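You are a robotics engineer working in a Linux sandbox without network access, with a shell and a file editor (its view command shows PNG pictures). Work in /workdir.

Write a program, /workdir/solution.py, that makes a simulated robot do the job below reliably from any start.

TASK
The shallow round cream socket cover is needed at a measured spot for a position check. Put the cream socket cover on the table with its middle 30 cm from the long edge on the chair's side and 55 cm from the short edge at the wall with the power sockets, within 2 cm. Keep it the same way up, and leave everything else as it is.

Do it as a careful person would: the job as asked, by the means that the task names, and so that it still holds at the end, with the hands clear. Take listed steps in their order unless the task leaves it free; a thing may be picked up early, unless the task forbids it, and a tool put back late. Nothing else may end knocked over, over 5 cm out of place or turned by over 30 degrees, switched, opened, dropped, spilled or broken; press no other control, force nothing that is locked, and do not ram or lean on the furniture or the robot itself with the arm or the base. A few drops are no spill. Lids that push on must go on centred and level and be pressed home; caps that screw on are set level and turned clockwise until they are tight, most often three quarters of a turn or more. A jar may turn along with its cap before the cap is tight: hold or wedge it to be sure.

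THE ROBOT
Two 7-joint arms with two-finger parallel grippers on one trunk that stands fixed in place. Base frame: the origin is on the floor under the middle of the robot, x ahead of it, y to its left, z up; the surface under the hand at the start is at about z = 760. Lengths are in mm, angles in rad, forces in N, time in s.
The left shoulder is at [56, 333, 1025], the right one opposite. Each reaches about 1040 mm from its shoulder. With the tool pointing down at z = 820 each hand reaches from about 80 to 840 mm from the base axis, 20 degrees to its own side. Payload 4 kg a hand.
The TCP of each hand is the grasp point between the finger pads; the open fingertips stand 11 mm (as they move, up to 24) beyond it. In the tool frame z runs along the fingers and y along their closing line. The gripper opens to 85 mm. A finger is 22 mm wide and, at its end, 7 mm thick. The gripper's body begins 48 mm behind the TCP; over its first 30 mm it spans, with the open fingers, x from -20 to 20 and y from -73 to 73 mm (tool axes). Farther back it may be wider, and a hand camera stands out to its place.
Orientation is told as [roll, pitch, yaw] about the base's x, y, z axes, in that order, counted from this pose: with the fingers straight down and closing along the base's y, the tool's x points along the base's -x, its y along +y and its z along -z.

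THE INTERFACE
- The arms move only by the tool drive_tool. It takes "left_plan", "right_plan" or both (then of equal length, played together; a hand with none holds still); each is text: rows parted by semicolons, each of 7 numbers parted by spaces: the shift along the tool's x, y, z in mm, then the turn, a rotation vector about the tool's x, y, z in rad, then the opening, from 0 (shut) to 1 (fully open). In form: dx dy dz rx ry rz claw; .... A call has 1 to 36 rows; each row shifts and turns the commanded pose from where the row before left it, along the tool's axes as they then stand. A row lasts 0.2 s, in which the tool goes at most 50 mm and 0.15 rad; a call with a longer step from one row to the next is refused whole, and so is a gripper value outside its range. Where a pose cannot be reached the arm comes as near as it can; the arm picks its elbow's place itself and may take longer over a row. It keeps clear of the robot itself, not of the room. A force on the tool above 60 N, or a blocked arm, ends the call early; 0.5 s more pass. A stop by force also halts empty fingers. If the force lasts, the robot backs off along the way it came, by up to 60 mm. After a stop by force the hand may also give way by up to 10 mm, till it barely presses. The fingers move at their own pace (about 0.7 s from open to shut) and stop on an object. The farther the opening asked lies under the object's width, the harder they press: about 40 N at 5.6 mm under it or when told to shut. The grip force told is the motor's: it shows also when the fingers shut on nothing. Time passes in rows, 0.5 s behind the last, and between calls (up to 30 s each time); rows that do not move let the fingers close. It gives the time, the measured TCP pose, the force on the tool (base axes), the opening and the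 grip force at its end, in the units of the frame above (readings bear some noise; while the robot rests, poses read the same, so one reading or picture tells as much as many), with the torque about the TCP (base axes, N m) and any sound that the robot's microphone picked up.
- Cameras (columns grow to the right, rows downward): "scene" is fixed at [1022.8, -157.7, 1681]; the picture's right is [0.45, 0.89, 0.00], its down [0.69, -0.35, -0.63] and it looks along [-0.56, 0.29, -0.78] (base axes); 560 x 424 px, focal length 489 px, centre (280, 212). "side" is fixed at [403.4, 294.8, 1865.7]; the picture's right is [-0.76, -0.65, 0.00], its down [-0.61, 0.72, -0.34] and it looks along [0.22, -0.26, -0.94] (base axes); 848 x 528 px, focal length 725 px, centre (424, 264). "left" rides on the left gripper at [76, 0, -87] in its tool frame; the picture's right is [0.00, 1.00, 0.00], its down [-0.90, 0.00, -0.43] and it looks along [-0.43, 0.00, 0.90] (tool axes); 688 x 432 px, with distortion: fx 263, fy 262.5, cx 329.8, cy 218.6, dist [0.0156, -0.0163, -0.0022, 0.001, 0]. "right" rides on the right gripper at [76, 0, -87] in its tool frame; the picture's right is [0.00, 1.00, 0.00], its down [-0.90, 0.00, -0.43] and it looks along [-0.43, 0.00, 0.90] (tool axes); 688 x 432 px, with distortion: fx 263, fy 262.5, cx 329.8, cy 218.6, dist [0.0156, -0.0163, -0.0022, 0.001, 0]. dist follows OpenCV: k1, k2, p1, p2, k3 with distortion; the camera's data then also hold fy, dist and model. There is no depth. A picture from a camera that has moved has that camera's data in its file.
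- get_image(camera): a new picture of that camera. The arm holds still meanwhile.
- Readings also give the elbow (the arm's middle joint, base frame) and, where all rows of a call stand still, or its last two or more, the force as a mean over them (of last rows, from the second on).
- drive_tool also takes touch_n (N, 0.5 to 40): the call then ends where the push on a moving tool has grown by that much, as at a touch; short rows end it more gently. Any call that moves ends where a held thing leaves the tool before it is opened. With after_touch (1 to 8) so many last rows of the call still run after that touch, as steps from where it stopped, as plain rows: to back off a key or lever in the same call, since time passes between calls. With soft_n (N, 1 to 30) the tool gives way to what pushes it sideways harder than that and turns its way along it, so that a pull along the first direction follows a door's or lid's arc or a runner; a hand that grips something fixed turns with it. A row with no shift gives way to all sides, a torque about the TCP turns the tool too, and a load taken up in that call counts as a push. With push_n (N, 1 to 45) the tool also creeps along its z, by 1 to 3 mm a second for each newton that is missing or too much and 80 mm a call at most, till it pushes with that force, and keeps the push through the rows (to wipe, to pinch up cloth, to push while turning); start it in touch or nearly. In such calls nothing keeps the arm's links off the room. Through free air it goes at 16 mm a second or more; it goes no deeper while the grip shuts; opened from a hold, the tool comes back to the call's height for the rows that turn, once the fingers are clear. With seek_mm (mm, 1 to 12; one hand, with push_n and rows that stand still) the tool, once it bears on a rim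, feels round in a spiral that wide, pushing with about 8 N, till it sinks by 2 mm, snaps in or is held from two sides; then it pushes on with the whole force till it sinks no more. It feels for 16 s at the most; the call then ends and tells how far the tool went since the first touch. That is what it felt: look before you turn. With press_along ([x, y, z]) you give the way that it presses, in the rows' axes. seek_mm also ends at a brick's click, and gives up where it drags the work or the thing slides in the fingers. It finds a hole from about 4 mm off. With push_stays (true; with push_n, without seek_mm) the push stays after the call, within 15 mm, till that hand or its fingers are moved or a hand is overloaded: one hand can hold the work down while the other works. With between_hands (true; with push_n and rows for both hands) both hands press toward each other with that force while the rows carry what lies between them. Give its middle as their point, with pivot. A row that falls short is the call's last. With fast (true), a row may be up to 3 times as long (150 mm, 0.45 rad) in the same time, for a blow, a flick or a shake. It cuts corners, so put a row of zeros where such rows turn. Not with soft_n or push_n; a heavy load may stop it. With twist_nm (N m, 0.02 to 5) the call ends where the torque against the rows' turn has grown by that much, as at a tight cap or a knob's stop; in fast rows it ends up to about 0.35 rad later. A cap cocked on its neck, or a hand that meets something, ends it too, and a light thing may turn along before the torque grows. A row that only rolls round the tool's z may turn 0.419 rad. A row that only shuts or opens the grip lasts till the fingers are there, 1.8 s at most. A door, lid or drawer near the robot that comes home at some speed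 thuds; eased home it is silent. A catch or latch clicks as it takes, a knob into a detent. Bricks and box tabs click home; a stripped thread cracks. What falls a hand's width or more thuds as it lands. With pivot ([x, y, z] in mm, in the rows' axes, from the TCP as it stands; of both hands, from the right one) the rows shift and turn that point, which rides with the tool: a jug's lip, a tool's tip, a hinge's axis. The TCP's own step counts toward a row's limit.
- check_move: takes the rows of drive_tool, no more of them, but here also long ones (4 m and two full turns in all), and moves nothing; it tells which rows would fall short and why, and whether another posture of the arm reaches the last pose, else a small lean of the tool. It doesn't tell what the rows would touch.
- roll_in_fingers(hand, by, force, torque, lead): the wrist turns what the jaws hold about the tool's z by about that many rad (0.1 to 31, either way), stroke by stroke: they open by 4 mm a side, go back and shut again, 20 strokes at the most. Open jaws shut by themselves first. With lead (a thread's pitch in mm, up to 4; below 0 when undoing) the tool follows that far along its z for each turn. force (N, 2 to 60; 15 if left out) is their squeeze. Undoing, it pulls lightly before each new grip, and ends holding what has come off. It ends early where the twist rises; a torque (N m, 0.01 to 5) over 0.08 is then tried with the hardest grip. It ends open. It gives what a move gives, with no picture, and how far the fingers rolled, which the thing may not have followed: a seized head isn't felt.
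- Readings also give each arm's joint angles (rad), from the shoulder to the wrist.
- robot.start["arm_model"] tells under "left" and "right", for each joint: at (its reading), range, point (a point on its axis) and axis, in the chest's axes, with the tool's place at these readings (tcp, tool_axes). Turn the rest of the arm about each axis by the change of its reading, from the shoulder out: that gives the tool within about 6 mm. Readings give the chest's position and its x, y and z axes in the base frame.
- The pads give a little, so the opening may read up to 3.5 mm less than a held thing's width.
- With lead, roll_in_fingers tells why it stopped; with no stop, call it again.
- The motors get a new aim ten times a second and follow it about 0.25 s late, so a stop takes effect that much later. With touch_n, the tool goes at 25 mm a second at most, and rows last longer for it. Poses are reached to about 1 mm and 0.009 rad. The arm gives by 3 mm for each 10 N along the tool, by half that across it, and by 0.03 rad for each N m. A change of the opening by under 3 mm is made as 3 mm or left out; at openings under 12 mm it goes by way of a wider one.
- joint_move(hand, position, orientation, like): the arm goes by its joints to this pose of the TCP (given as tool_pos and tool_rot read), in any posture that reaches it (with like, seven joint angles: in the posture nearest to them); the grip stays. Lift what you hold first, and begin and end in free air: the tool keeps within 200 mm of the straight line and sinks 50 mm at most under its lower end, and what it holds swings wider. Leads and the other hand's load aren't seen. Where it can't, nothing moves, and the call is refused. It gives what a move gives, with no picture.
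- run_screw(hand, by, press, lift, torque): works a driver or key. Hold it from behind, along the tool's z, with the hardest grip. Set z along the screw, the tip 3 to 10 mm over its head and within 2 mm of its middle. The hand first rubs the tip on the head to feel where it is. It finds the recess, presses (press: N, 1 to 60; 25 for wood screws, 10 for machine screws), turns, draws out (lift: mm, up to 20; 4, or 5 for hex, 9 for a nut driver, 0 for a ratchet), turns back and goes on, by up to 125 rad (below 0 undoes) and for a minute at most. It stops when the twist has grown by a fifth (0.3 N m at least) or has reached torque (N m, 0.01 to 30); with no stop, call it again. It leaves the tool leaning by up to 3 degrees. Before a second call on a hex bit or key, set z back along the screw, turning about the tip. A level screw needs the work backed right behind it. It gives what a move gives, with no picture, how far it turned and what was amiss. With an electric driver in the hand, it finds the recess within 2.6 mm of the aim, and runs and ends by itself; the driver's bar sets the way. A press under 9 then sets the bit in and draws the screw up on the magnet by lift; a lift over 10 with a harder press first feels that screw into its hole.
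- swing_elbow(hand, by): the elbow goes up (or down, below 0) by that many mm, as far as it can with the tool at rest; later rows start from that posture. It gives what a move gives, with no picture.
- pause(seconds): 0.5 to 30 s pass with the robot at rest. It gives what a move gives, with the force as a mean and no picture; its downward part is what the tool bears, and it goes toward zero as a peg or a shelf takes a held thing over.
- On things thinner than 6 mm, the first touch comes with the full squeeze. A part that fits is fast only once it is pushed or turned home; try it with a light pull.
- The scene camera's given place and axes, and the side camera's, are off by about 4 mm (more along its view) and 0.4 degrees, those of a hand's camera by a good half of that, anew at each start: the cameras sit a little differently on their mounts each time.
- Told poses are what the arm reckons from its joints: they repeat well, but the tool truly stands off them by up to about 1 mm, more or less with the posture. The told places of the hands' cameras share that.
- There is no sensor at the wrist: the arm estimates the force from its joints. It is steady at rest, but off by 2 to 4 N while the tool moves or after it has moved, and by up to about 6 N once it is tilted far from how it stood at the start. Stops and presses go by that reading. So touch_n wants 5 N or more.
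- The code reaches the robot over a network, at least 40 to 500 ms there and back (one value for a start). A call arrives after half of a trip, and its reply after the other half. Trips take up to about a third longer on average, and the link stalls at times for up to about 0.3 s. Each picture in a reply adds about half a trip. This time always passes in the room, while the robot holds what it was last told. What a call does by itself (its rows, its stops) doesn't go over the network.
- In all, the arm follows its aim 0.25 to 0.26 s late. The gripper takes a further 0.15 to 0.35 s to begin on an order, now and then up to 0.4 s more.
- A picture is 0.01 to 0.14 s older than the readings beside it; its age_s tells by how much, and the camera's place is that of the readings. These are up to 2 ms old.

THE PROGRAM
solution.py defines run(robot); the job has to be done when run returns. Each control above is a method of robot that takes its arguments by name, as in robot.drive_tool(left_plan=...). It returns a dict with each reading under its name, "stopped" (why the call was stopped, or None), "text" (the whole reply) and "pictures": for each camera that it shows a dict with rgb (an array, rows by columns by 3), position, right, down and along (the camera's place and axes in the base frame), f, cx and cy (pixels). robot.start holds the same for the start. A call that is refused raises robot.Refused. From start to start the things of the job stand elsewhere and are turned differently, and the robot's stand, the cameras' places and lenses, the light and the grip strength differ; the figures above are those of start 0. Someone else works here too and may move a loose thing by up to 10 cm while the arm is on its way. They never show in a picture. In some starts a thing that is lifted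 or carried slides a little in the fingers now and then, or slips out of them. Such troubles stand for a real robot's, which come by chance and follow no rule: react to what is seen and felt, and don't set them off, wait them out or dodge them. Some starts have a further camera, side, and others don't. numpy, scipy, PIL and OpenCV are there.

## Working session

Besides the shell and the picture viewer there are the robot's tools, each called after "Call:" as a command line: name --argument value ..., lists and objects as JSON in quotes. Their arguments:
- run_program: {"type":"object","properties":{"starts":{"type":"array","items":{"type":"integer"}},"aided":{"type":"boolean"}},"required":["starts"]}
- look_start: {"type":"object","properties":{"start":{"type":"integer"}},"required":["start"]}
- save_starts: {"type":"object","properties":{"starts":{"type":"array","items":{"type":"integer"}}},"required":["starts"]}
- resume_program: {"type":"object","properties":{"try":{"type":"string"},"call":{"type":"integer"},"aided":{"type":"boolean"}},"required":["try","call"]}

Start 0 reads:
clock: 0.0
left_tool_pos: [286.6, 592.7, 1065.2]
left_tool_rot: [0.0, 0.0, 0.002]
left_wrist_force: [0.0, 0.0, 0.0]
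left_torque: [0.0, 0.0, 0.0]
left_gripper_width: 85.2
left_grip_force: 0.0
left_joint angles: [-0.944, 0.099, -0.091, 1.693, 0.009, 1.351, -2.292]
left_elbow: [80.1, 365.9, 1444.1]
right_tool_pos: [515.4, -171.4, 1007.7]
right_tool_rot: [0.0, 0.0, 0.0]
right_wrist_force: [0.0, 0.0, 0.0]
right_torque: [0.0, 0.0, 0.0]
right_gripper_width: 85.2
right_grip_force: 0.2
right_joint angles: [-0.087, 0.538, -0.7, 1.391, 0.346, 1.337, 2.519]
right_elbow: [271.1, -355.0, 1387.9]
chest position: [-0.1, 0.1, 1024.7]
chest axes: [[1.0, 0.0, 0.0], [0.0, 1.0, 0.0], [0.0, 0.0, 1.0]]
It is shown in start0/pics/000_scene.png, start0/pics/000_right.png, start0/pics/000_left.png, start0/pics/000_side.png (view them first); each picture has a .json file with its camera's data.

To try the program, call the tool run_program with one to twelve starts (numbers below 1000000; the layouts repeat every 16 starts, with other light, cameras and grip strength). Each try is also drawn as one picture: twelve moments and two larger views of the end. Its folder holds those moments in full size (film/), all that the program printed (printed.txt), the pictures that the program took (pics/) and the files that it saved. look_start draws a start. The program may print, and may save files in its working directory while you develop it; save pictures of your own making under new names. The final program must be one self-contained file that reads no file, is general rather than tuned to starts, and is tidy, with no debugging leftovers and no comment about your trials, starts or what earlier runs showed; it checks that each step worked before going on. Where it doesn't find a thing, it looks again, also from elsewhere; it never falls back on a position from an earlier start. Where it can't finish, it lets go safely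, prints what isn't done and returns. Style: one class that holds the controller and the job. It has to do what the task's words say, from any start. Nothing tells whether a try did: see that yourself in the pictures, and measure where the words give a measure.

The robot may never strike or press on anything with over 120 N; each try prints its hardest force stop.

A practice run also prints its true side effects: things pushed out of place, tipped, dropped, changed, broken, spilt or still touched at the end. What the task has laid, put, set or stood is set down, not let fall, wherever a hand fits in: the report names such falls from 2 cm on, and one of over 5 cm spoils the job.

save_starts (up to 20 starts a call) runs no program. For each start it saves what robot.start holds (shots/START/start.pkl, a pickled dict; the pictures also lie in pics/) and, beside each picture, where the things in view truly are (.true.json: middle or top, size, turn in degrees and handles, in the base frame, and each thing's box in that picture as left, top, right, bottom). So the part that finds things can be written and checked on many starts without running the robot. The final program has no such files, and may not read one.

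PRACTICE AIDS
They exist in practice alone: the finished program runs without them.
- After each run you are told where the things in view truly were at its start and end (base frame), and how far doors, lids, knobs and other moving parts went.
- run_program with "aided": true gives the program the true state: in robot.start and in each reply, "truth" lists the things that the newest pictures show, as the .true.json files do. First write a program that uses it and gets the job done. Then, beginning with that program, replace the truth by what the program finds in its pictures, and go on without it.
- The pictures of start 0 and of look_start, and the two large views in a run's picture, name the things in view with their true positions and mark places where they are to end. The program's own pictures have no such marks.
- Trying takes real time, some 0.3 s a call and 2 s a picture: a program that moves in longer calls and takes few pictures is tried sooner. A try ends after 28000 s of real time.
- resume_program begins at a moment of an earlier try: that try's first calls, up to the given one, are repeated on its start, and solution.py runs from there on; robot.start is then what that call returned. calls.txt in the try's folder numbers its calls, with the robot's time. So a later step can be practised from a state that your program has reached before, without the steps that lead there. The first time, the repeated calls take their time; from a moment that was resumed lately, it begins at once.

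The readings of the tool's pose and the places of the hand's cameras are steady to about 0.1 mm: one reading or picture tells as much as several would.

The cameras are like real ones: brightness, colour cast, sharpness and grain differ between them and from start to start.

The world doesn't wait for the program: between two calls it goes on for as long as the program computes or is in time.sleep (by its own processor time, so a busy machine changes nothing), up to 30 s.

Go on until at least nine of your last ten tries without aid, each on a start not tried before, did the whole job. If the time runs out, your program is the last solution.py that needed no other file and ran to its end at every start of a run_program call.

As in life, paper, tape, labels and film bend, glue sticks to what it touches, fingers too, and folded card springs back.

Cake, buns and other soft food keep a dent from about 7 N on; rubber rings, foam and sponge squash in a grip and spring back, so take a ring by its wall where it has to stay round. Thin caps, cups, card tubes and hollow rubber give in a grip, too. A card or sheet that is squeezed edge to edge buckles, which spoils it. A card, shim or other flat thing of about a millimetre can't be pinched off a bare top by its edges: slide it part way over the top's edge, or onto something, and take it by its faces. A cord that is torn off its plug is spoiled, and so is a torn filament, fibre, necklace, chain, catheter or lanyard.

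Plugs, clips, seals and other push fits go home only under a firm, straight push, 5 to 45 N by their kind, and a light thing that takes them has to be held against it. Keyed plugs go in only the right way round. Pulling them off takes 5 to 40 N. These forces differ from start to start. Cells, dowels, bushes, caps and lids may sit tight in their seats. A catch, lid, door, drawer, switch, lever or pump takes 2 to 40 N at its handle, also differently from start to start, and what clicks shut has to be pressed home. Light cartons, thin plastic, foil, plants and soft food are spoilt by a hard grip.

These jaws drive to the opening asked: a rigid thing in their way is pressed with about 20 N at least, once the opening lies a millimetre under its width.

```bash
cd /workdir; ls -laR . | head -50; cat start0/pics/*.json
```

```text
.:
total 16
drwxr-xr-x  4 agent agent 4096 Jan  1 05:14 .
drwxr-xr-x 22 root  root  4096 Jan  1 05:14 ..
drwxr-xr-x  2 agent agent 4096 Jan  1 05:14 pics
drwxr-xr-x  3 agent agent 4096 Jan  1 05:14 start0

./pics:
total 8
drwxr-xr-x 2 agent agent 4096 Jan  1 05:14 .
drwxr-xr-x 4 agent agent 4096 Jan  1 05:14 ..

./start0:
total 12
drwxr-xr-x 3 agent agent 4096 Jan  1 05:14 .
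drwxr-xr-x 4 agent agent 4096 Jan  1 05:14 ..
drwxr-xr-x 2 agent agent 4096 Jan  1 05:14 pics

./start0/pics:
total 2028
drwxr-xr-x 2 agent agent   4096 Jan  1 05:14 .
drwxr-xr-x 3 agent agent   4096 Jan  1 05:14 ..
-rw-r--r-- 1 agent agent    270 Jan  1  1970 000_left.json
-rw-r--r-- 1 agent agent 429718 Jan  1  1970 000_left.png
-rw-r--r-- 1 agent agent    271 Jan  1  1970 000_right.json
-rw-r--r-- 1 agent agent 452252 Jan  1  1970 000_right.png
-rw-r--r-- 1 agent agent    196 Jan  1  1970 000_scene.json
-rw-r--r-- 1 agent agent 398978 Jan  1  1970 000_scene.png
-rw-r--r-- 1 agent agent    195 Jan  1  1970 000_side.json
-rw-r--r-- 1 agent agent 763920 Jan  1  1970 000_side.png
{"position": [210.8, 592.0, 1152.4], "right": [-0.002, 1.0, 0.0007], "down": [0.9027, 0.0015, 0.4304], "along": [0.4304, 0.0015, -0.9027], "f": 263.0, "cx": 329.8, "cy": 218.6, "fy": 262.5, "dist": [0.0156, -0.0163, -0.0022, 0.001, 0], "model": "radial", "age_s": 0.078}{"position": [439.8, -170.9, 1095.2], "right": [-0.0001, 1.0, 0.0004], "down": [0.903, -0.0001, 0.4297], "along": [0.4297, 0.0004, -0.903], "f": 263.0, "cx": 329.8, "cy": 218.6, "fy": 262.5, "dist": [0.0156, -0.0163, -0.0022, 0.001, 0], "model": "radial", "age_s": 0.065}{"position": [1022.8, -157.7, 1681.0], "right": [0.4535, 0.8913, 0.0], "down": [0.6913, -0.3518, -0.6312], "along": [-0.5625, 0.2862, -0.7756], "f": 488.9, "cx": 280.0, "cy": 212.0, "age_s": 0.08}{"position": [403.4, 294.8, 1865.7], "right": [-0.7613, -0.6484, 0.0], "down": [-0.6095, 0.7156, -0.3411], "along": [0.2212, -0.2597, -0.94], "f": 725.3, "cx": 424.0, "cy": 264.0, "age_s": 0.065}
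```

View /workdir/start0/pics/000_scene.png

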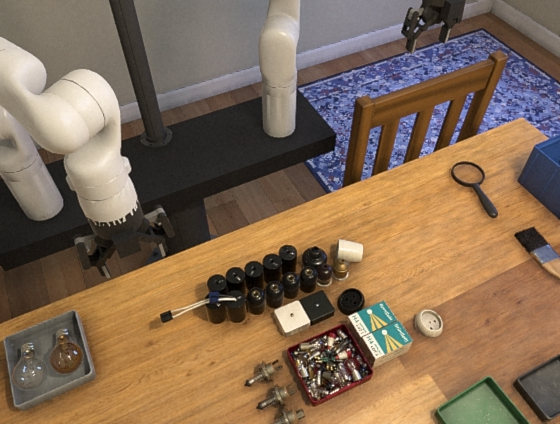

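View /workdir/start0/pics/000_right.png

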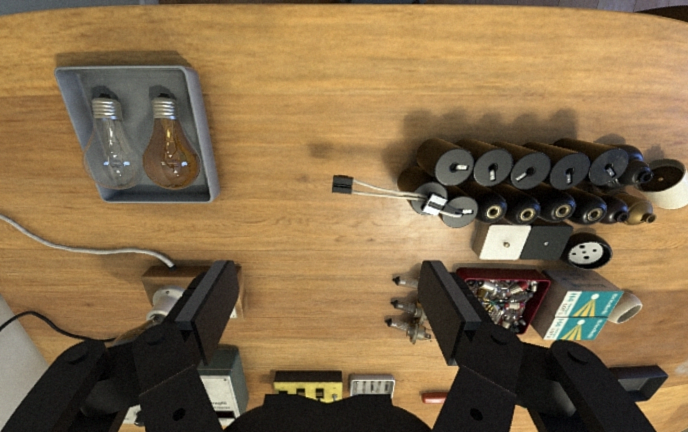

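View /workdir/start0/pics/000_left.png

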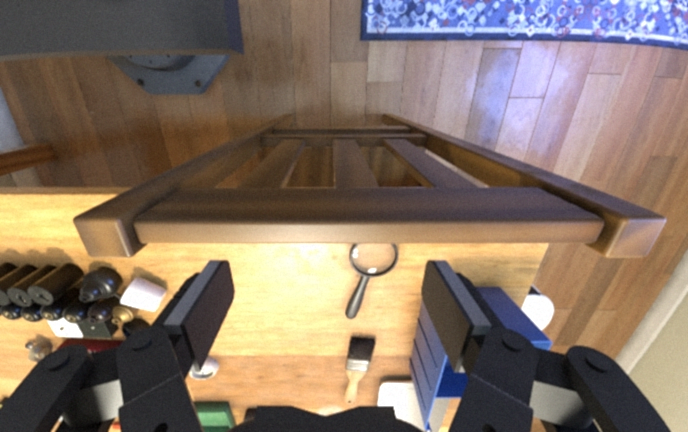

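View /workdir/start0/pics/000_side.png

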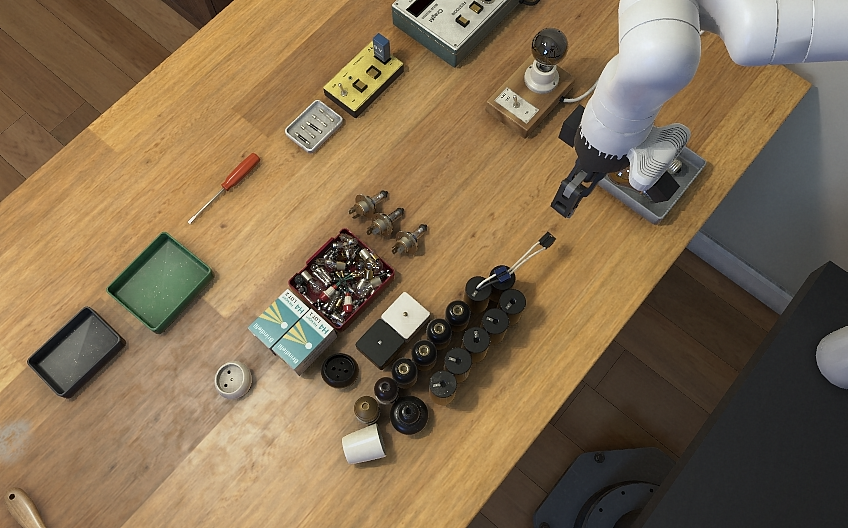

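Call:
save_starts --starts '[0,1,2,3,4,5,6,7,8,9,10,11,12,13,14,15]'

```text
shots/0: start.pkl, 
shots/1: start.pkl, 
shots/2: start.pkl, 
shots/3: start.pkl, 
shots/4: start.pkl, 
shots/5: start.pkl, 
shots/6: start.pkl, 
shots/7: start.pkl, 
shots/8: start.pkl, 
shots/9: start.pkl, 
shots/10: start.pkl, 
shots/11: start.pkl, 
shots/12: start.pkl, 
shots/13: start.pkl, pics/000_scene.true.json, pics/000_right.true.json, pics/000_left.true.json, pics/000_side.true.json
shots/14: start.pkl, pics/000_scene.true.json, pics/000_right.true.json, pics/000_left.true.json, pics/000_side.true.json
shots/15: start.pkl, 
```

Call:
look_start --start 1

```text
clock: 0.0
left_tool_pos: [485.4, 244.7, 985.2]
left_tool_rot: [0.002, 0.0, 0.0]
left_wrist_force: [0.0, 0.0, 0.0]
left_torque: [0.0, 0.0, 0.0]
left_gripper_width: 85.2
left_grip_force: 0.0
left_joint angles: [-0.463, 0.56, -1.045, 1.604, 0.503, 1.272, 2.473]
left_elbow: [252.0, 435.0, 1384.2]
right_tool_pos: [508.2, -190.9, 1000.9]
right_tool_rot: [0.002, 0.0, 0.0]
right_wrist_force: [0.0, 0.0, 0.0]
right_torque: [0.0, 0.0, 0.0]
right_gripper_width: 85.2
right_grip_force: 0.1
right_joint angles: [-0.236, 0.569, -0.89, 1.45, 0.445, 1.332, 2.459]
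right_elbow: [274.8, -388.9, 1381.9]
chest position: [-0.0, -0.1, 1024.8]
chest axes: [[1.0, 0.0, 0.0], [0.0, 1.0, 0.0], [0.0, 0.0, 1.0]]
pictures: runs/002_start1/pics/000_scene.png, runs/002_start1/pics/000_right.png, runs/002_start1/pics/000_left.png, runs/002_start1/pics/000_side.png
```

```bash
cd /workdir; ls -R shots | head -80; ls -R runs; cat shots/13/pics/000_scene.true.json; nproc; python3 -c "import cv2, scipy, numpy, sys; print(cv2.__version__, scipy.__version__, numpy.__version__, sys.version)"
```

```text
shots:
0
1
10
11
12
13
14
15
2
3
4
5
6
7
8
9

shots/0:
pics
start.pkl

shots/0/pics:
000_left.json
000_left.png
000_right.json
000_right.png
000_scene.json
000_scene.png
000_side.json
000_side.png

shots/1:
pics
start.pkl

shots/1/pics:
000_left.json
000_left.png
000_right.json
000_right.png
000_scene.json
000_scene.png
000_side.json
000_side.png

shots/10:
pics
start.pkl

shots/10/pics:
000_left.json
000_left.png
000_right.json
000_right.png
000_scene.json
000_scene.png
000_side.json
000_side.png

shots/11:
pics
start.pkl

shots/11/pics:
000_left.json
000_left.png
000_right.json
000_right.png
000_scene.json
000_scene.png
000_side.json
000_side.png

shots/12:
pics
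start.pkl

shots/12/pics:
000_left.json
runs:
002_start1

runs/002_start1:
pics

runs/002_start1/pics:
000_left.json
000_left.png
000_right.json
000_right.png
000_scene.json
000_scene.png
000_side.json
000_side.png
{"time_s": 0.0, "things": [{"name": "socket cover", "centre": [634.0, 262.0, 775.0], "size": [57.0, 57.0, 30.0], "yaw": 109.0, "tilt": 0, "foot_top_z": [760.0, 790.0], "box": [425, 238, 459, 271]}, {"name": "oak table", "top": [818.0, 70.0, 760.0], "size": [900.0, 1680.0], "yaw": 0.0}, {"name": "ceiling canopy", "centre": [545.0, 210.0, 782.0], "size": [49.0, 49.0, 55.0], "yaw": 146.0, "tilt": 94, "foot_top_z": [751.0, 813.0], "box": [368, 209, 405, 239]}, {"name": "brass lamp holder cap", "centre": [575.0, 168.0, 804.0], "size": [36.0, 36.0, 22.0], "yaw": 35.0, "tilt": 0, "foot_top_z": [793.0, 815.0], "box": [367, 230, 389, 250]}, {"name": "bell lamp holder cap", "centre": [523.0, 133.0, 804.0], "size": [36.0, 36.0, 25.0], "yaw": 50.0, "tilt": 0, "foot_top_z": [791.0, 816.0], "box": [332, 215, 354, 236]}, {"name": "brass lamp holder", "centre": [575.0, 168.0, 780.0], "size": [37.0, 37.0, 41.0], "yaw": 35.0, "tilt": 0, "foot_top_z": [760.0, 801.0], "box": [365, 242, 387, 262]}, {"name": "brown lamp holder cap", "centre": [572.0, 128.0, 805.0], "size": [36.0, 36.0, 24.0], "yaw": -160.0, "tilt": 0, "foot_top_z": [793.0, 817.0], "box": [346, 236, 367, 257]}, {"name": "bell lamp holder", "centre": [523.0, 133.0, 780.0], "size": [57.0, 57.0, 39.0], "yaw": 50.0, "tilt": 0, "foot_top_z": [760.0, 799.0], "box": [325, 220, 359, 244]}, {"name": "brown lamp holder", "centre": [572.0, 128.0, 780.0], "size": [36.0, 36.0, 41.0], "yaw": -160.0, "tilt": 0, "foot_top_z": [760.0, 801.0], "box": [346, 253, 366, 270]}, {"name": "domed lamp holder cap", "centre": [568.0, 91.0, 806.0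], "size": [38.0, 38.0, 22.0], "yaw": 12.0, "tilt": 0, "foot_top_z": [795.0, 817.0], "box": [324, 239, 348, 263]}, {"name": "blue connector", "centre": [547.0, -107.0, 836.0], "moves": "turns", "axis": [-0.91, 0.42, 0.0], "pivot": [558.0, -83.0, 833.0], "now": -0.0, "shut_open": [-70.0, 70.0], "box": [206, 266, 235, 282]}, {"name": "black connector lead second wire bend", "centre": [539.0, -155.0, 824.0], "moves": "turns", "axis": [-0.99, 0.11, 0.0], "pivot": [540.0, -138.0, 827.0], "now": -0.0, "shut_open": [-70.0, 70.0], "box": [172, 279, 198, 294]}, {"name": "black connector lead first wire bend", "centre": [543.0, -122.0, 826.0], "moves": "turns", "axis": [0.0, 0.0, 1.0], "pivot": [545.0, -111.0, 820.0], "now": -0.0, "shut_open": [-70.0, 70.0], "box": [194, 276, 207, 284]}, {"name": "socket cover", "centre": [648.0, 150.0, 777.0], "size": [57.0, 57.0, 33.0], "yaw": 0.0, "tilt": 0, "foot_top_z": [760.0, 793.0], "box": [373, 267, 411, 303]}, {"name": "black connector", "centre": [532.0, -202.0, 817.0], "moves": "turns", "axis": [-0.03, -0.19, 0.98], "pivot": [537.0, -171.0, 822.0], "now": -0.0, "shut_open": [-70.0, 70.0], "box": [139, 286, 176, 308]}, {"name": "domed lamp holder", "centre": [568.0, 91.0, 781.0], "size": [38.0, 38.0, 43.0], "yaw": 12.0, "tilt": 0, "foot_top_z": [760.0, 803.0], "box": [324, 258, 347, 276]}]}2
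4.12.0 1.16.1 2.3.5 3.13.15 (main, Aug  5 2026, 12:25:43) [GCC 15.3.0]
```

View /workdir/runs/002_start1/pics/000_scene.png

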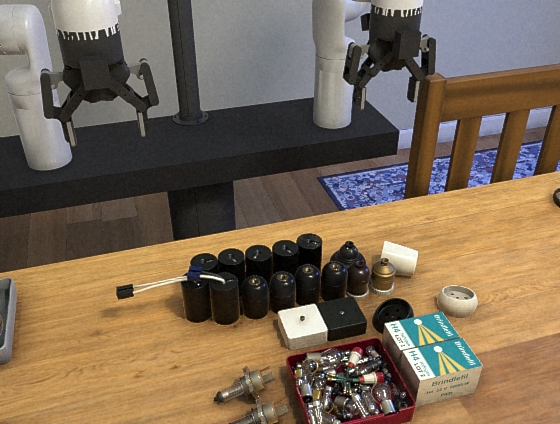

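View /workdir/runs/002_start1/pics/000_side.png

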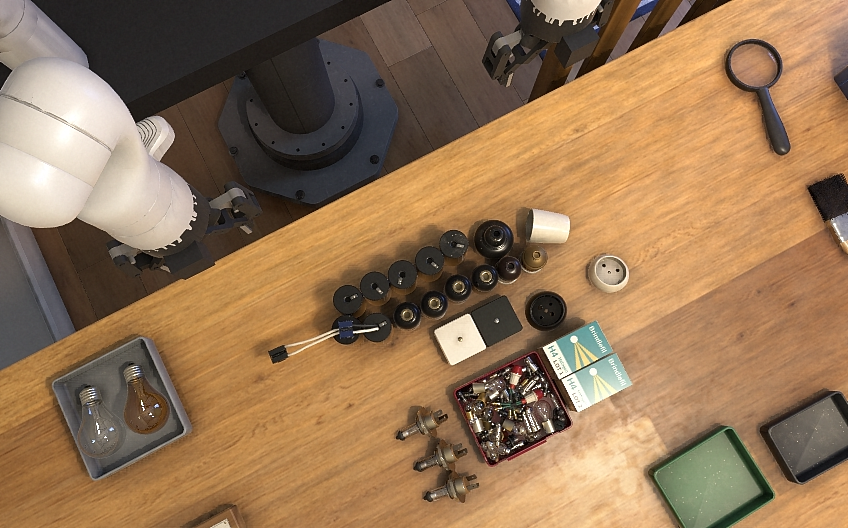

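```bash
cd /workdir; ls shots/*/pics | grep -c true; for s in 13 14; do for c in scene right left side; do echo == $s $c; python3 -c "
import json
d=json.load(open('shots/$s/pics/000_$c.true.json'))
for t in d['things']: print('  ',t)
"; done; done | cut -c1-220 | grep -v -i "holder\|connector"
python3 -c "
import pickle
for s in range(16):
    d=pickle.load(open(f'shots/{s}/start.pkl','rb'))
    if s in (0,13): print(d.keys()); print(d['text'])
    print(s, d['left_tool_pos'], d['right_tool_pos'], d['left_tool_rot'], d['right_tool_rot'], {k:(v['rgb'].shape, v['position'], v['f']) for k,v in d['pictures'].items() if k in('scene','side')})
"
```

```text
8
== 13 scene
   {'name': 'socket cover', 'centre': [634.0, 262.0, 775.0], 'size': [57.0, 57.0, 30.0], 'yaw': 109.0, 'tilt': 0, 'foot_top_z': [760.0, 790.0], 'box': [425, 238, 459, 271]}
   {'name': 'oak table', 'top': [818.0, 70.0, 760.0], 'size': [900.0, 1680.0], 'yaw': 0.0}
   {'name': 'ceiling canopy', 'centre': [545.0, 210.0, 782.0], 'size': [49.0, 49.0, 55.0], 'yaw': 146.0, 'tilt': 94, 'foot_top_z': [751.0, 813.0], 'box': [368, 209, 405, 239]}
   {'name': 'socket cover', 'centre': [648.0, 150.0, 777.0], 'size': [57.0, 57.0, 33.0], 'yaw': 0.0, 'tilt': 0, 'foot_top_z': [760.0, 793.0], 'box': [373, 267, 411, 303]}
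== 13 right
   {'name': 'socket cover', 'centre': [634.0, 262.0, 775.0], 'size': [57.0, 57.0, 30.0], 'yaw': 109.0, 'tilt': 0, 'foot_top_z': [760.0, 790.0], 'box': [547, 254, 589, 284]}
   {'name': 'oak table', 'top': [818.0, 70.0, 760.0], 'size': [900.0, 1680.0], 'yaw': 0.0}
   {'name': 'ceiling canopy', 'centre': [545.0, 210.0, 782.0], 'size': [49.0, 49.0, 55.0], 'yaw': 146.0, 'tilt': 94, 'foot_top_z': [751.0, 813.0], 'box': [536, 206, 588, 247]}
   {'name': 'socket cover', 'centre': [648.0, 150.0, 777.0], 'size': [57.0, 57.0, 33.0], 'yaw': 0.0, 'tilt': 0, 'foot_top_z': [760.0, 793.0], 'box': [482, 261, 523, 293]}
== 13 left
   {'name': 'socket cover', 'centre': [634.0, 262.0, 775.0], 'size': [57.0, 57.0, 30.0], 'yaw': 109.0, 'tilt': 0, 'foot_top_z': [760.0, 790.0], 'box': [286, 233, 332, 275]}
   {'name': 'oak table', 'top': [818.0, 70.0, 760.0], 'size': [900.0, 1680.0], 'yaw': 0.0}
   {'name': 'ceiling canopy', 'centre': [545.0, 210.0, 782.0], 'size': [49.0, 49.0, 55.0], 'yaw': 146.0, 'tilt': 94, 'foot_top_z': [751.0, 813.0], 'box': [222, 158, 287, 219]}
   {'name': 'socket cover', 'centre': [648.0, 150.0, 777.0], 'size': [57.0, 57.0, 33.0], 'yaw': 0.0, 'tilt': 0, 'foot_top_z': [760.0, 793.0], 'box': [202, 242, 245, 285]}
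== 13 side
   {'name': 'socket cover', 'centre': [634.0, 262.0, 775.0], 'size': [57.0, 57.0, 30.0], 'yaw': 109.0, 'tilt': 0, 'foot_top_z': [760.0, 790.0], 'box': [344, 416, 379, 453]}
   {'name': 'oak table', 'top': [818.0, 70.0, 760.0], 'size': [900.0, 1680.0], 'yaw': 0.0}
   {'name': 'ceiling canopy', 'centre': [545.0, 210.0, 782.0], 'size': [49.0, 49.0, 55.0], 'yaw': 146.0, 'tilt': 94, 'foot_top_z': [751.0, 813.0], 'box': [396, 376, 437, 420]}
   {'name': 'socket cover', 'centre': [648.0, 150.0, 777.0], 'size': [57.0, 57.0, 33.0], 'yaw': 0.0, 'tilt': 0, 'foot_top_z': [760.0, 793.0], 'box': [332, 346, 367, 382]}
== 14 scene
   {'name': 'socket cover', 'centre': [733.0, 204.0, 775.0], 'size': [57.0, 57.0, 30.0], 'yaw': -177.0, 'tilt': 0, 'foot_top_z': [760.0, 790.0], 'box': [405, 192, 435, 217]}
   {'name': 'oak table', 'top': [868.0, 20.0, 760.0], 'size': [900.0, 1680.0], 'yaw': 0.0}
   {'name': 'ceiling canopy', 'centre': [595.0, 160.0, 782.0], 'size': [49.0, 49.0, 55.0], 'yaw': 146.0, 'tilt': 94, 'foot_top_z': [751.0, 813.0], 'box': [330, 171, 364, 198]}
== 14 right
   {'name': 'socket cover', 'centre': [733.0, 204.0, 775.0], 'size': [57.0, 57.0, 30.0], 'yaw': -177.0, 'tilt': 0, 'foot_top_z': [760.0, 790.0], 'box': [556, 272, 594, 303]}
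   {'name': 'oak table', 'top': [868.0, 20.0, 760.0], 'size': [900.0, 1680.0], 'yaw': 0.0}
   {'name': 'ceiling canopy', 'centre': [595.0, 160.0, 782.0], 'size': [49.0, 49.0, 55.0], 'yaw': 146.0, 'tilt': 94, 'foot_top_z': [751.0, 813.0], 'box': [564, 202, 614, 242]}
== 14 left
   {'name': 'socket cover', 'centre': [733.0, 204.0, 775.0], 'size': [57.0, 57.0, 30.0], 'yaw': -177.0, 'tilt': 0, 'foot_top_z': [760.0, 790.0], 'box': [289, 272, 324, 307]}
   {'name': 'oak table', 'top': [868.0, 20.0, 760.0], 'size': [900.0, 1680.0], 'yaw': 0.0}
   {'name': 'ceiling canopy', 'centre': [595.0, 160.0, 782.0], 'size': [49.0, 49.0, 55.0], 'yaw': 146.0, 'tilt': 94, 'foot_top_z': [751.0, 813.0], 'box': [241, 188, 293, 236]}
== 14 side
   {'name': 'socket cover', 'centre': [733.0, 204.0, 775.0], 'size': [57.0, 57.0, 30.0], 'yaw': -177.0, 'tilt': 0, 'foot_top_z': [760.0, 790.0], 'box': [423, 422, 457, 458]}
   {'name': 'oak table', 'top': [868.0, 20.0, 760.0], 'size': [900.0, 1680.0], 'yaw': 0.0}
   {'name': 'ceiling canopy', 'centre': [595.0, 160.0, 782.0], 'size': [49.0, 49.0, 55.0], 'yaw': 146.0, 'tilt': 94, 'foot_top_z': [751.0, 813.0], 'box': [476, 351, 505, 386]}
dict_keys(['stopped', 'text', 'clock', 'left_tool_pos', 'left_tool_rot', 'left_wrist_force', 'left_torque', 'left_gripper_width', 'left_grip_force', 'left_joint angles', 'left_elbow', 'right_tool_pos', 'right_tool_rot', 'right_wrist_force', 'right_torque', 'right_gripper_width', 'right_grip_force', 'right_joint angles', 'right_elbow', 'chest position', 'chest axes', 'pictures', 'arm_model'])
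clock: 0.0
left_tool_pos: [286.6, 592.7, 1065.2]
left_tool_rot: [0.0, 0.0, 0.002]
left_wrist_force: [0.0, 0.0, 0.0]
left_torque: [0.0, 0.0, 0.0]
left_gripper_width: 85.2
left_grip_force: 0.0
left_joint angles: [-0.944, 0.099, -0.091, 1.693, 0.009, 1.351, -2.292]
left_elbow: [80.1, 365.9, 1444.1]
right_tool_pos: [515.4, -171.4, 1007.7]
right_tool_rot: [0.0, 0.0, 0.0]
right_wrist_force: [0.0, 0.0, 0.0]
right_torque: [0.0, 0.0, 0.0]
right_gripper_width: 85.2
right_grip_force: 0.2
right_joint angles: [-0.087, 0.538, -0.7, 1.391, 0.346, 1.337, 2.519]
right_elbow: [271.1, -355.0, 1387.9]
chest position: [-0.1, 0.1, 1024.7]
chest axes: [[1.0, 0.0, 0.0], [0.0, 1.0, 0.0], [0.0, 0.0, 1.0]]
0 [286.6, 592.7, 1065.2] [515.4, -171.4, 1007.7] [0.0, 0.0, 0.002] [0.0, 0.0, 0.0] {'scene': ((424, 560, 3), array([1022.8, -157.7, 1681. ]), 488.9), 'side': ((528, 848, 3), array([ 403.4,  294.8, 1865.7]), 725.3)}
1 [485.4, 244.7, 985.2] [508.2, -190.9, 1000.9] [0.002, 0.0, 0.0] [0.002, 0.0, 0.0] {'scene': ((424, 560, 3), array([1272.1, -177.5, 1356.8]), 577.3), 'side': ((528, 848, 3), array([ 753.7,  -52.4, 1711. ]), 659.5)}
2 [412.0, 645.8, 1007.4] [512.6, -182.4, 1023.6] [0.0, 0.002, 0.0] [0.002, -0.003, 0.0] {'scene': ((424, 560, 3), array([ 833. ,  821.8, 1623.1]), 537.4), 'side': ((528, 848, 3), array([1108.1,  209.1, 2159.8]), 725.3)}
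3 [480.2, 253.9, 1054.7] [517.3, -168.0, 1040.5] [0.002, 0.002, 0.0] [0.0, -0.002, 0.0] {'scene': ((424, 560, 3), array([ 979.3, -623.6, 1853.8]), 582.5), 'side': ((528, 848, 3), array([ 883.9,   46.5, 2079.3]), 725.3)}
4 [396.9, 663.3, 1013.6] [492.0, -230.4, 1021.4] [0.0, 0.0, 0.0] [0.0, 0.0, 0.0] {'scene': ((424, 560, 3), array([1174.6,  811.4, 1425.5]), 447.2), 'side': ((528, 848, 3), array([ 963.6,  208.2, 1830.5]), 644.9)}
5 [495.5, 223.3, 1047.1] [507.3, -195.2, 969.2] [0.0, -0.002, 0.0] [0.0, -0.002, 0.0] {'scene': ((424, 560, 3), array([ 832. , -610.6, 1308.6]), 544.3), 'side': ((528, 848, 3), array([ 816.1, -310.4, 1979.5]), 725.3)}
6 [284.3, 595.5, 1076.1] [531.7, -112.6, 994.3] [0.002, 0.0, -0.002] [0.0, -0.002, -0.002] {'scene': ((424, 560, 3), array([1315.1, -259.8, 1406.1]), 531.2), 'side': ((528, 848, 3), array([ 855.4,  116.2, 1868.3]), 590.9)}
7 [480.0, 254.8, 994.9] [515.6, -171.9, 1003.8] [0.0, 0.0, 0.0] [0.0, 0.0, 0.0] {'scene': ((424, 560, 3), array([ 746.9, -538.2, 1477.5]), 508.0), 'side': ((528, 848, 3), array([ 621.2, -266.2, 2043. ]), 725.3)}
8 [390.2, 670.5, 967.8] [510.4, -186.7, 976.8] [0.002, -0.002, -0.002] [0.0, 0.0, 0.0] {'scene': ((424, 560, 3), array([ 946.3,  681.2, 1660.3]), 478.2), 'side': ((528, 848, 3), array([ 309.6,  183.9, 1848.1]), 612.3)}
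9 [317.4, 564.9, 1076.3] [506.3, -198.8, 973.6] [0.0, -0.002, -0.002] [0.0, 0.0, 0.0] {'scene': ((424, 560, 3), array([1153.4, -264. , 1551.3]), 456.6), 'side': ((528, 848, 3), array([ 217. ,  214.3, 1829.4]), 641.0)}
10 [494.6, 224.9, 1015.9] [500.1, -212.6, 1006.5] [0.0, 0.0, 0.0] [0.0, 0.0, 0.0] {'scene': ((424, 560, 3), array([1138.9, -277.4, 1542.6]), 531.4), 'side': ((528, 848, 3), array([1010. ,   24.1, 2049.6]), 725.3)}
11 [490.7, 232.9, 1059.1] [495.9, -222.7, 1011.9] [0.0, 0.0, 0.002] [0.0, 0.0, 0.0] {'scene': ((424, 560, 3), array([1181.2,  247.7, 1344.7]), 582.5), 'side': ((528, 848, 3), array([ 736.1,  -78.9, 1692.4]), 671.8)}
12 [398.6, 659.3, 1043.1] [436.1, -147.1, 1055.9] [-0.002, 0.0, 0.0] [0.0, 0.0, -0.001] {'scene': ((424, 560, 3), array([1267.5,  188.7, 1676.6]), 451.3), 'side': ((528, 848, 3), array([ 682.8,  346.9, 1896.1]), 631.5)}
dict_keys(['stopped', 'text', 'clock', 'left_tool_pos', 'left_tool_rot', 'left_wrist_force', 'left_torque', 'left_gripper_width', 'left_grip_force', 'left_joint angles', 'left_elbow', 'right_tool_pos', 'right_tool_rot', 'right_wrist_force', 'right_torque', 'right_gripper_width', 'right_grip_force', 'right_joint angles', 'right_elbow', 'chest position', 'chest axes', 'pictures', 'arm_model'])
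clock: 0.0
left_tool_pos: [524.0, 286.1, 966.3]
left_tool_rot: [0.0, 0.0, 0.0]
left_wrist_force: [0.0, 0.0, 0.0]
left_torque: [0.0, 0.0, 0.0]
left_gripper_width: 85.1
left_grip_force: 0.0
left_joint angles: [-0.585, 0.789, -1.279, 1.527, 0.761, 1.398, 2.395]
left_elbow: [300.0, 501.1, 1325.9]
right_tool_pos: [433.5, -153.4, 1061.5]
right_tool_rot: [0.0, 0.002, -0.002]
right_wrist_force: [0.0, 0.0, 0.0]
right_torque: [0.0, 0.0, 0.0]
right_gripper_width: 85.1
right_grip_force: 0.0
right_joint angles: [-0.098, 0.339, -0.752, 1.496, 0.232, 1.4, 2.473]
right_elbow: [194.0, -350.0, 1423.0]
chest position: [0.1, -0.1, 1024.8]
chest axes: [[1.0, 0.0, 0.0], [0.0, 1.0, 0.0], [0.0, 0.0, 1.0]]
13 [524.0, 286.1, 966.3] [433.5, -153.4, 1061.5] [0.0, 0.0, 0.0] [0.0, 0.002, -0.002] {'scene': ((424, 560, 3), array([1026.7, -253.6, 1488.4]), 554.9), 'side': ((528, 848, 3), array([ 526.1,  141. , 1716.1]), 576.0)}
14 [526.3, 241.4, 1015.6] [481.7, -251.5, 1067.9] [0.0, -0.002, 0.0] [0.0, 0.0, 0.0] {'scene': ((424, 560, 3), array([ 893.3, -479.9, 1501.1]), 499.0), 'side': ((528, 848, 3), array([ 830.9,  297.3, 1992.1]), 725.3)}
15 [463.2, 283.8, 1064.8] [522.0, -150.0, 993.8] [-0.002, 0.0, 0.002] [0.004, -0.004, 0.002] {'scene': ((424, 560, 3), array([ 938.3, -321.3, 1536.4]), 535.1), 'side': ((528, 848, 3), array([ 443.1,   38.9, 1721.7]), 725.3)}
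```

```bash
cd /workdir; mkdir -p dev; cat > dev/mont.py <<'E'
import sys, cv2, numpy as np, os
def mont(files, out, cols=4, w=480, labels=None):
    ims=[]
    for i,f in enumerate(files):
        im=cv2.imread(f) if isinstance(f,str) else f
        if im is None: im=np.zeros((300,480,3),np.uint8)
        h=int(im.shape[0]*w/im.shape[1])
        im=cv2.resize(im,(w,h),interpolation=cv2.INTER_AREA)
        cv2.putText(im,str(labels[i] if labels else i),(5,20),0,0.7,(0,255,255),2)
        ims.append(im)
    H=max(i.shape[0] for i in ims)
    ims=[np.pad(i,((0,H-i.shape[0]),(0,0),(0,0))) for i in ims]
    while len(ims)%cols: ims.append(np.zeros_like(ims[0]))
    cv2.imwrite(out,np.vstack([np.hstack(ims[i:i+cols]) for i in range(0,len(ims),cols)]))
if __name__=='__main__':
    for c in ['scene','side','left','right']:
        mont([f'shots/{s}/pics/000_{c}.png' for s in range(16)],f'dev/m_{c}.png')
E
python3 dev/mont.py 2>/dev/null
```

```text
(no output)
```

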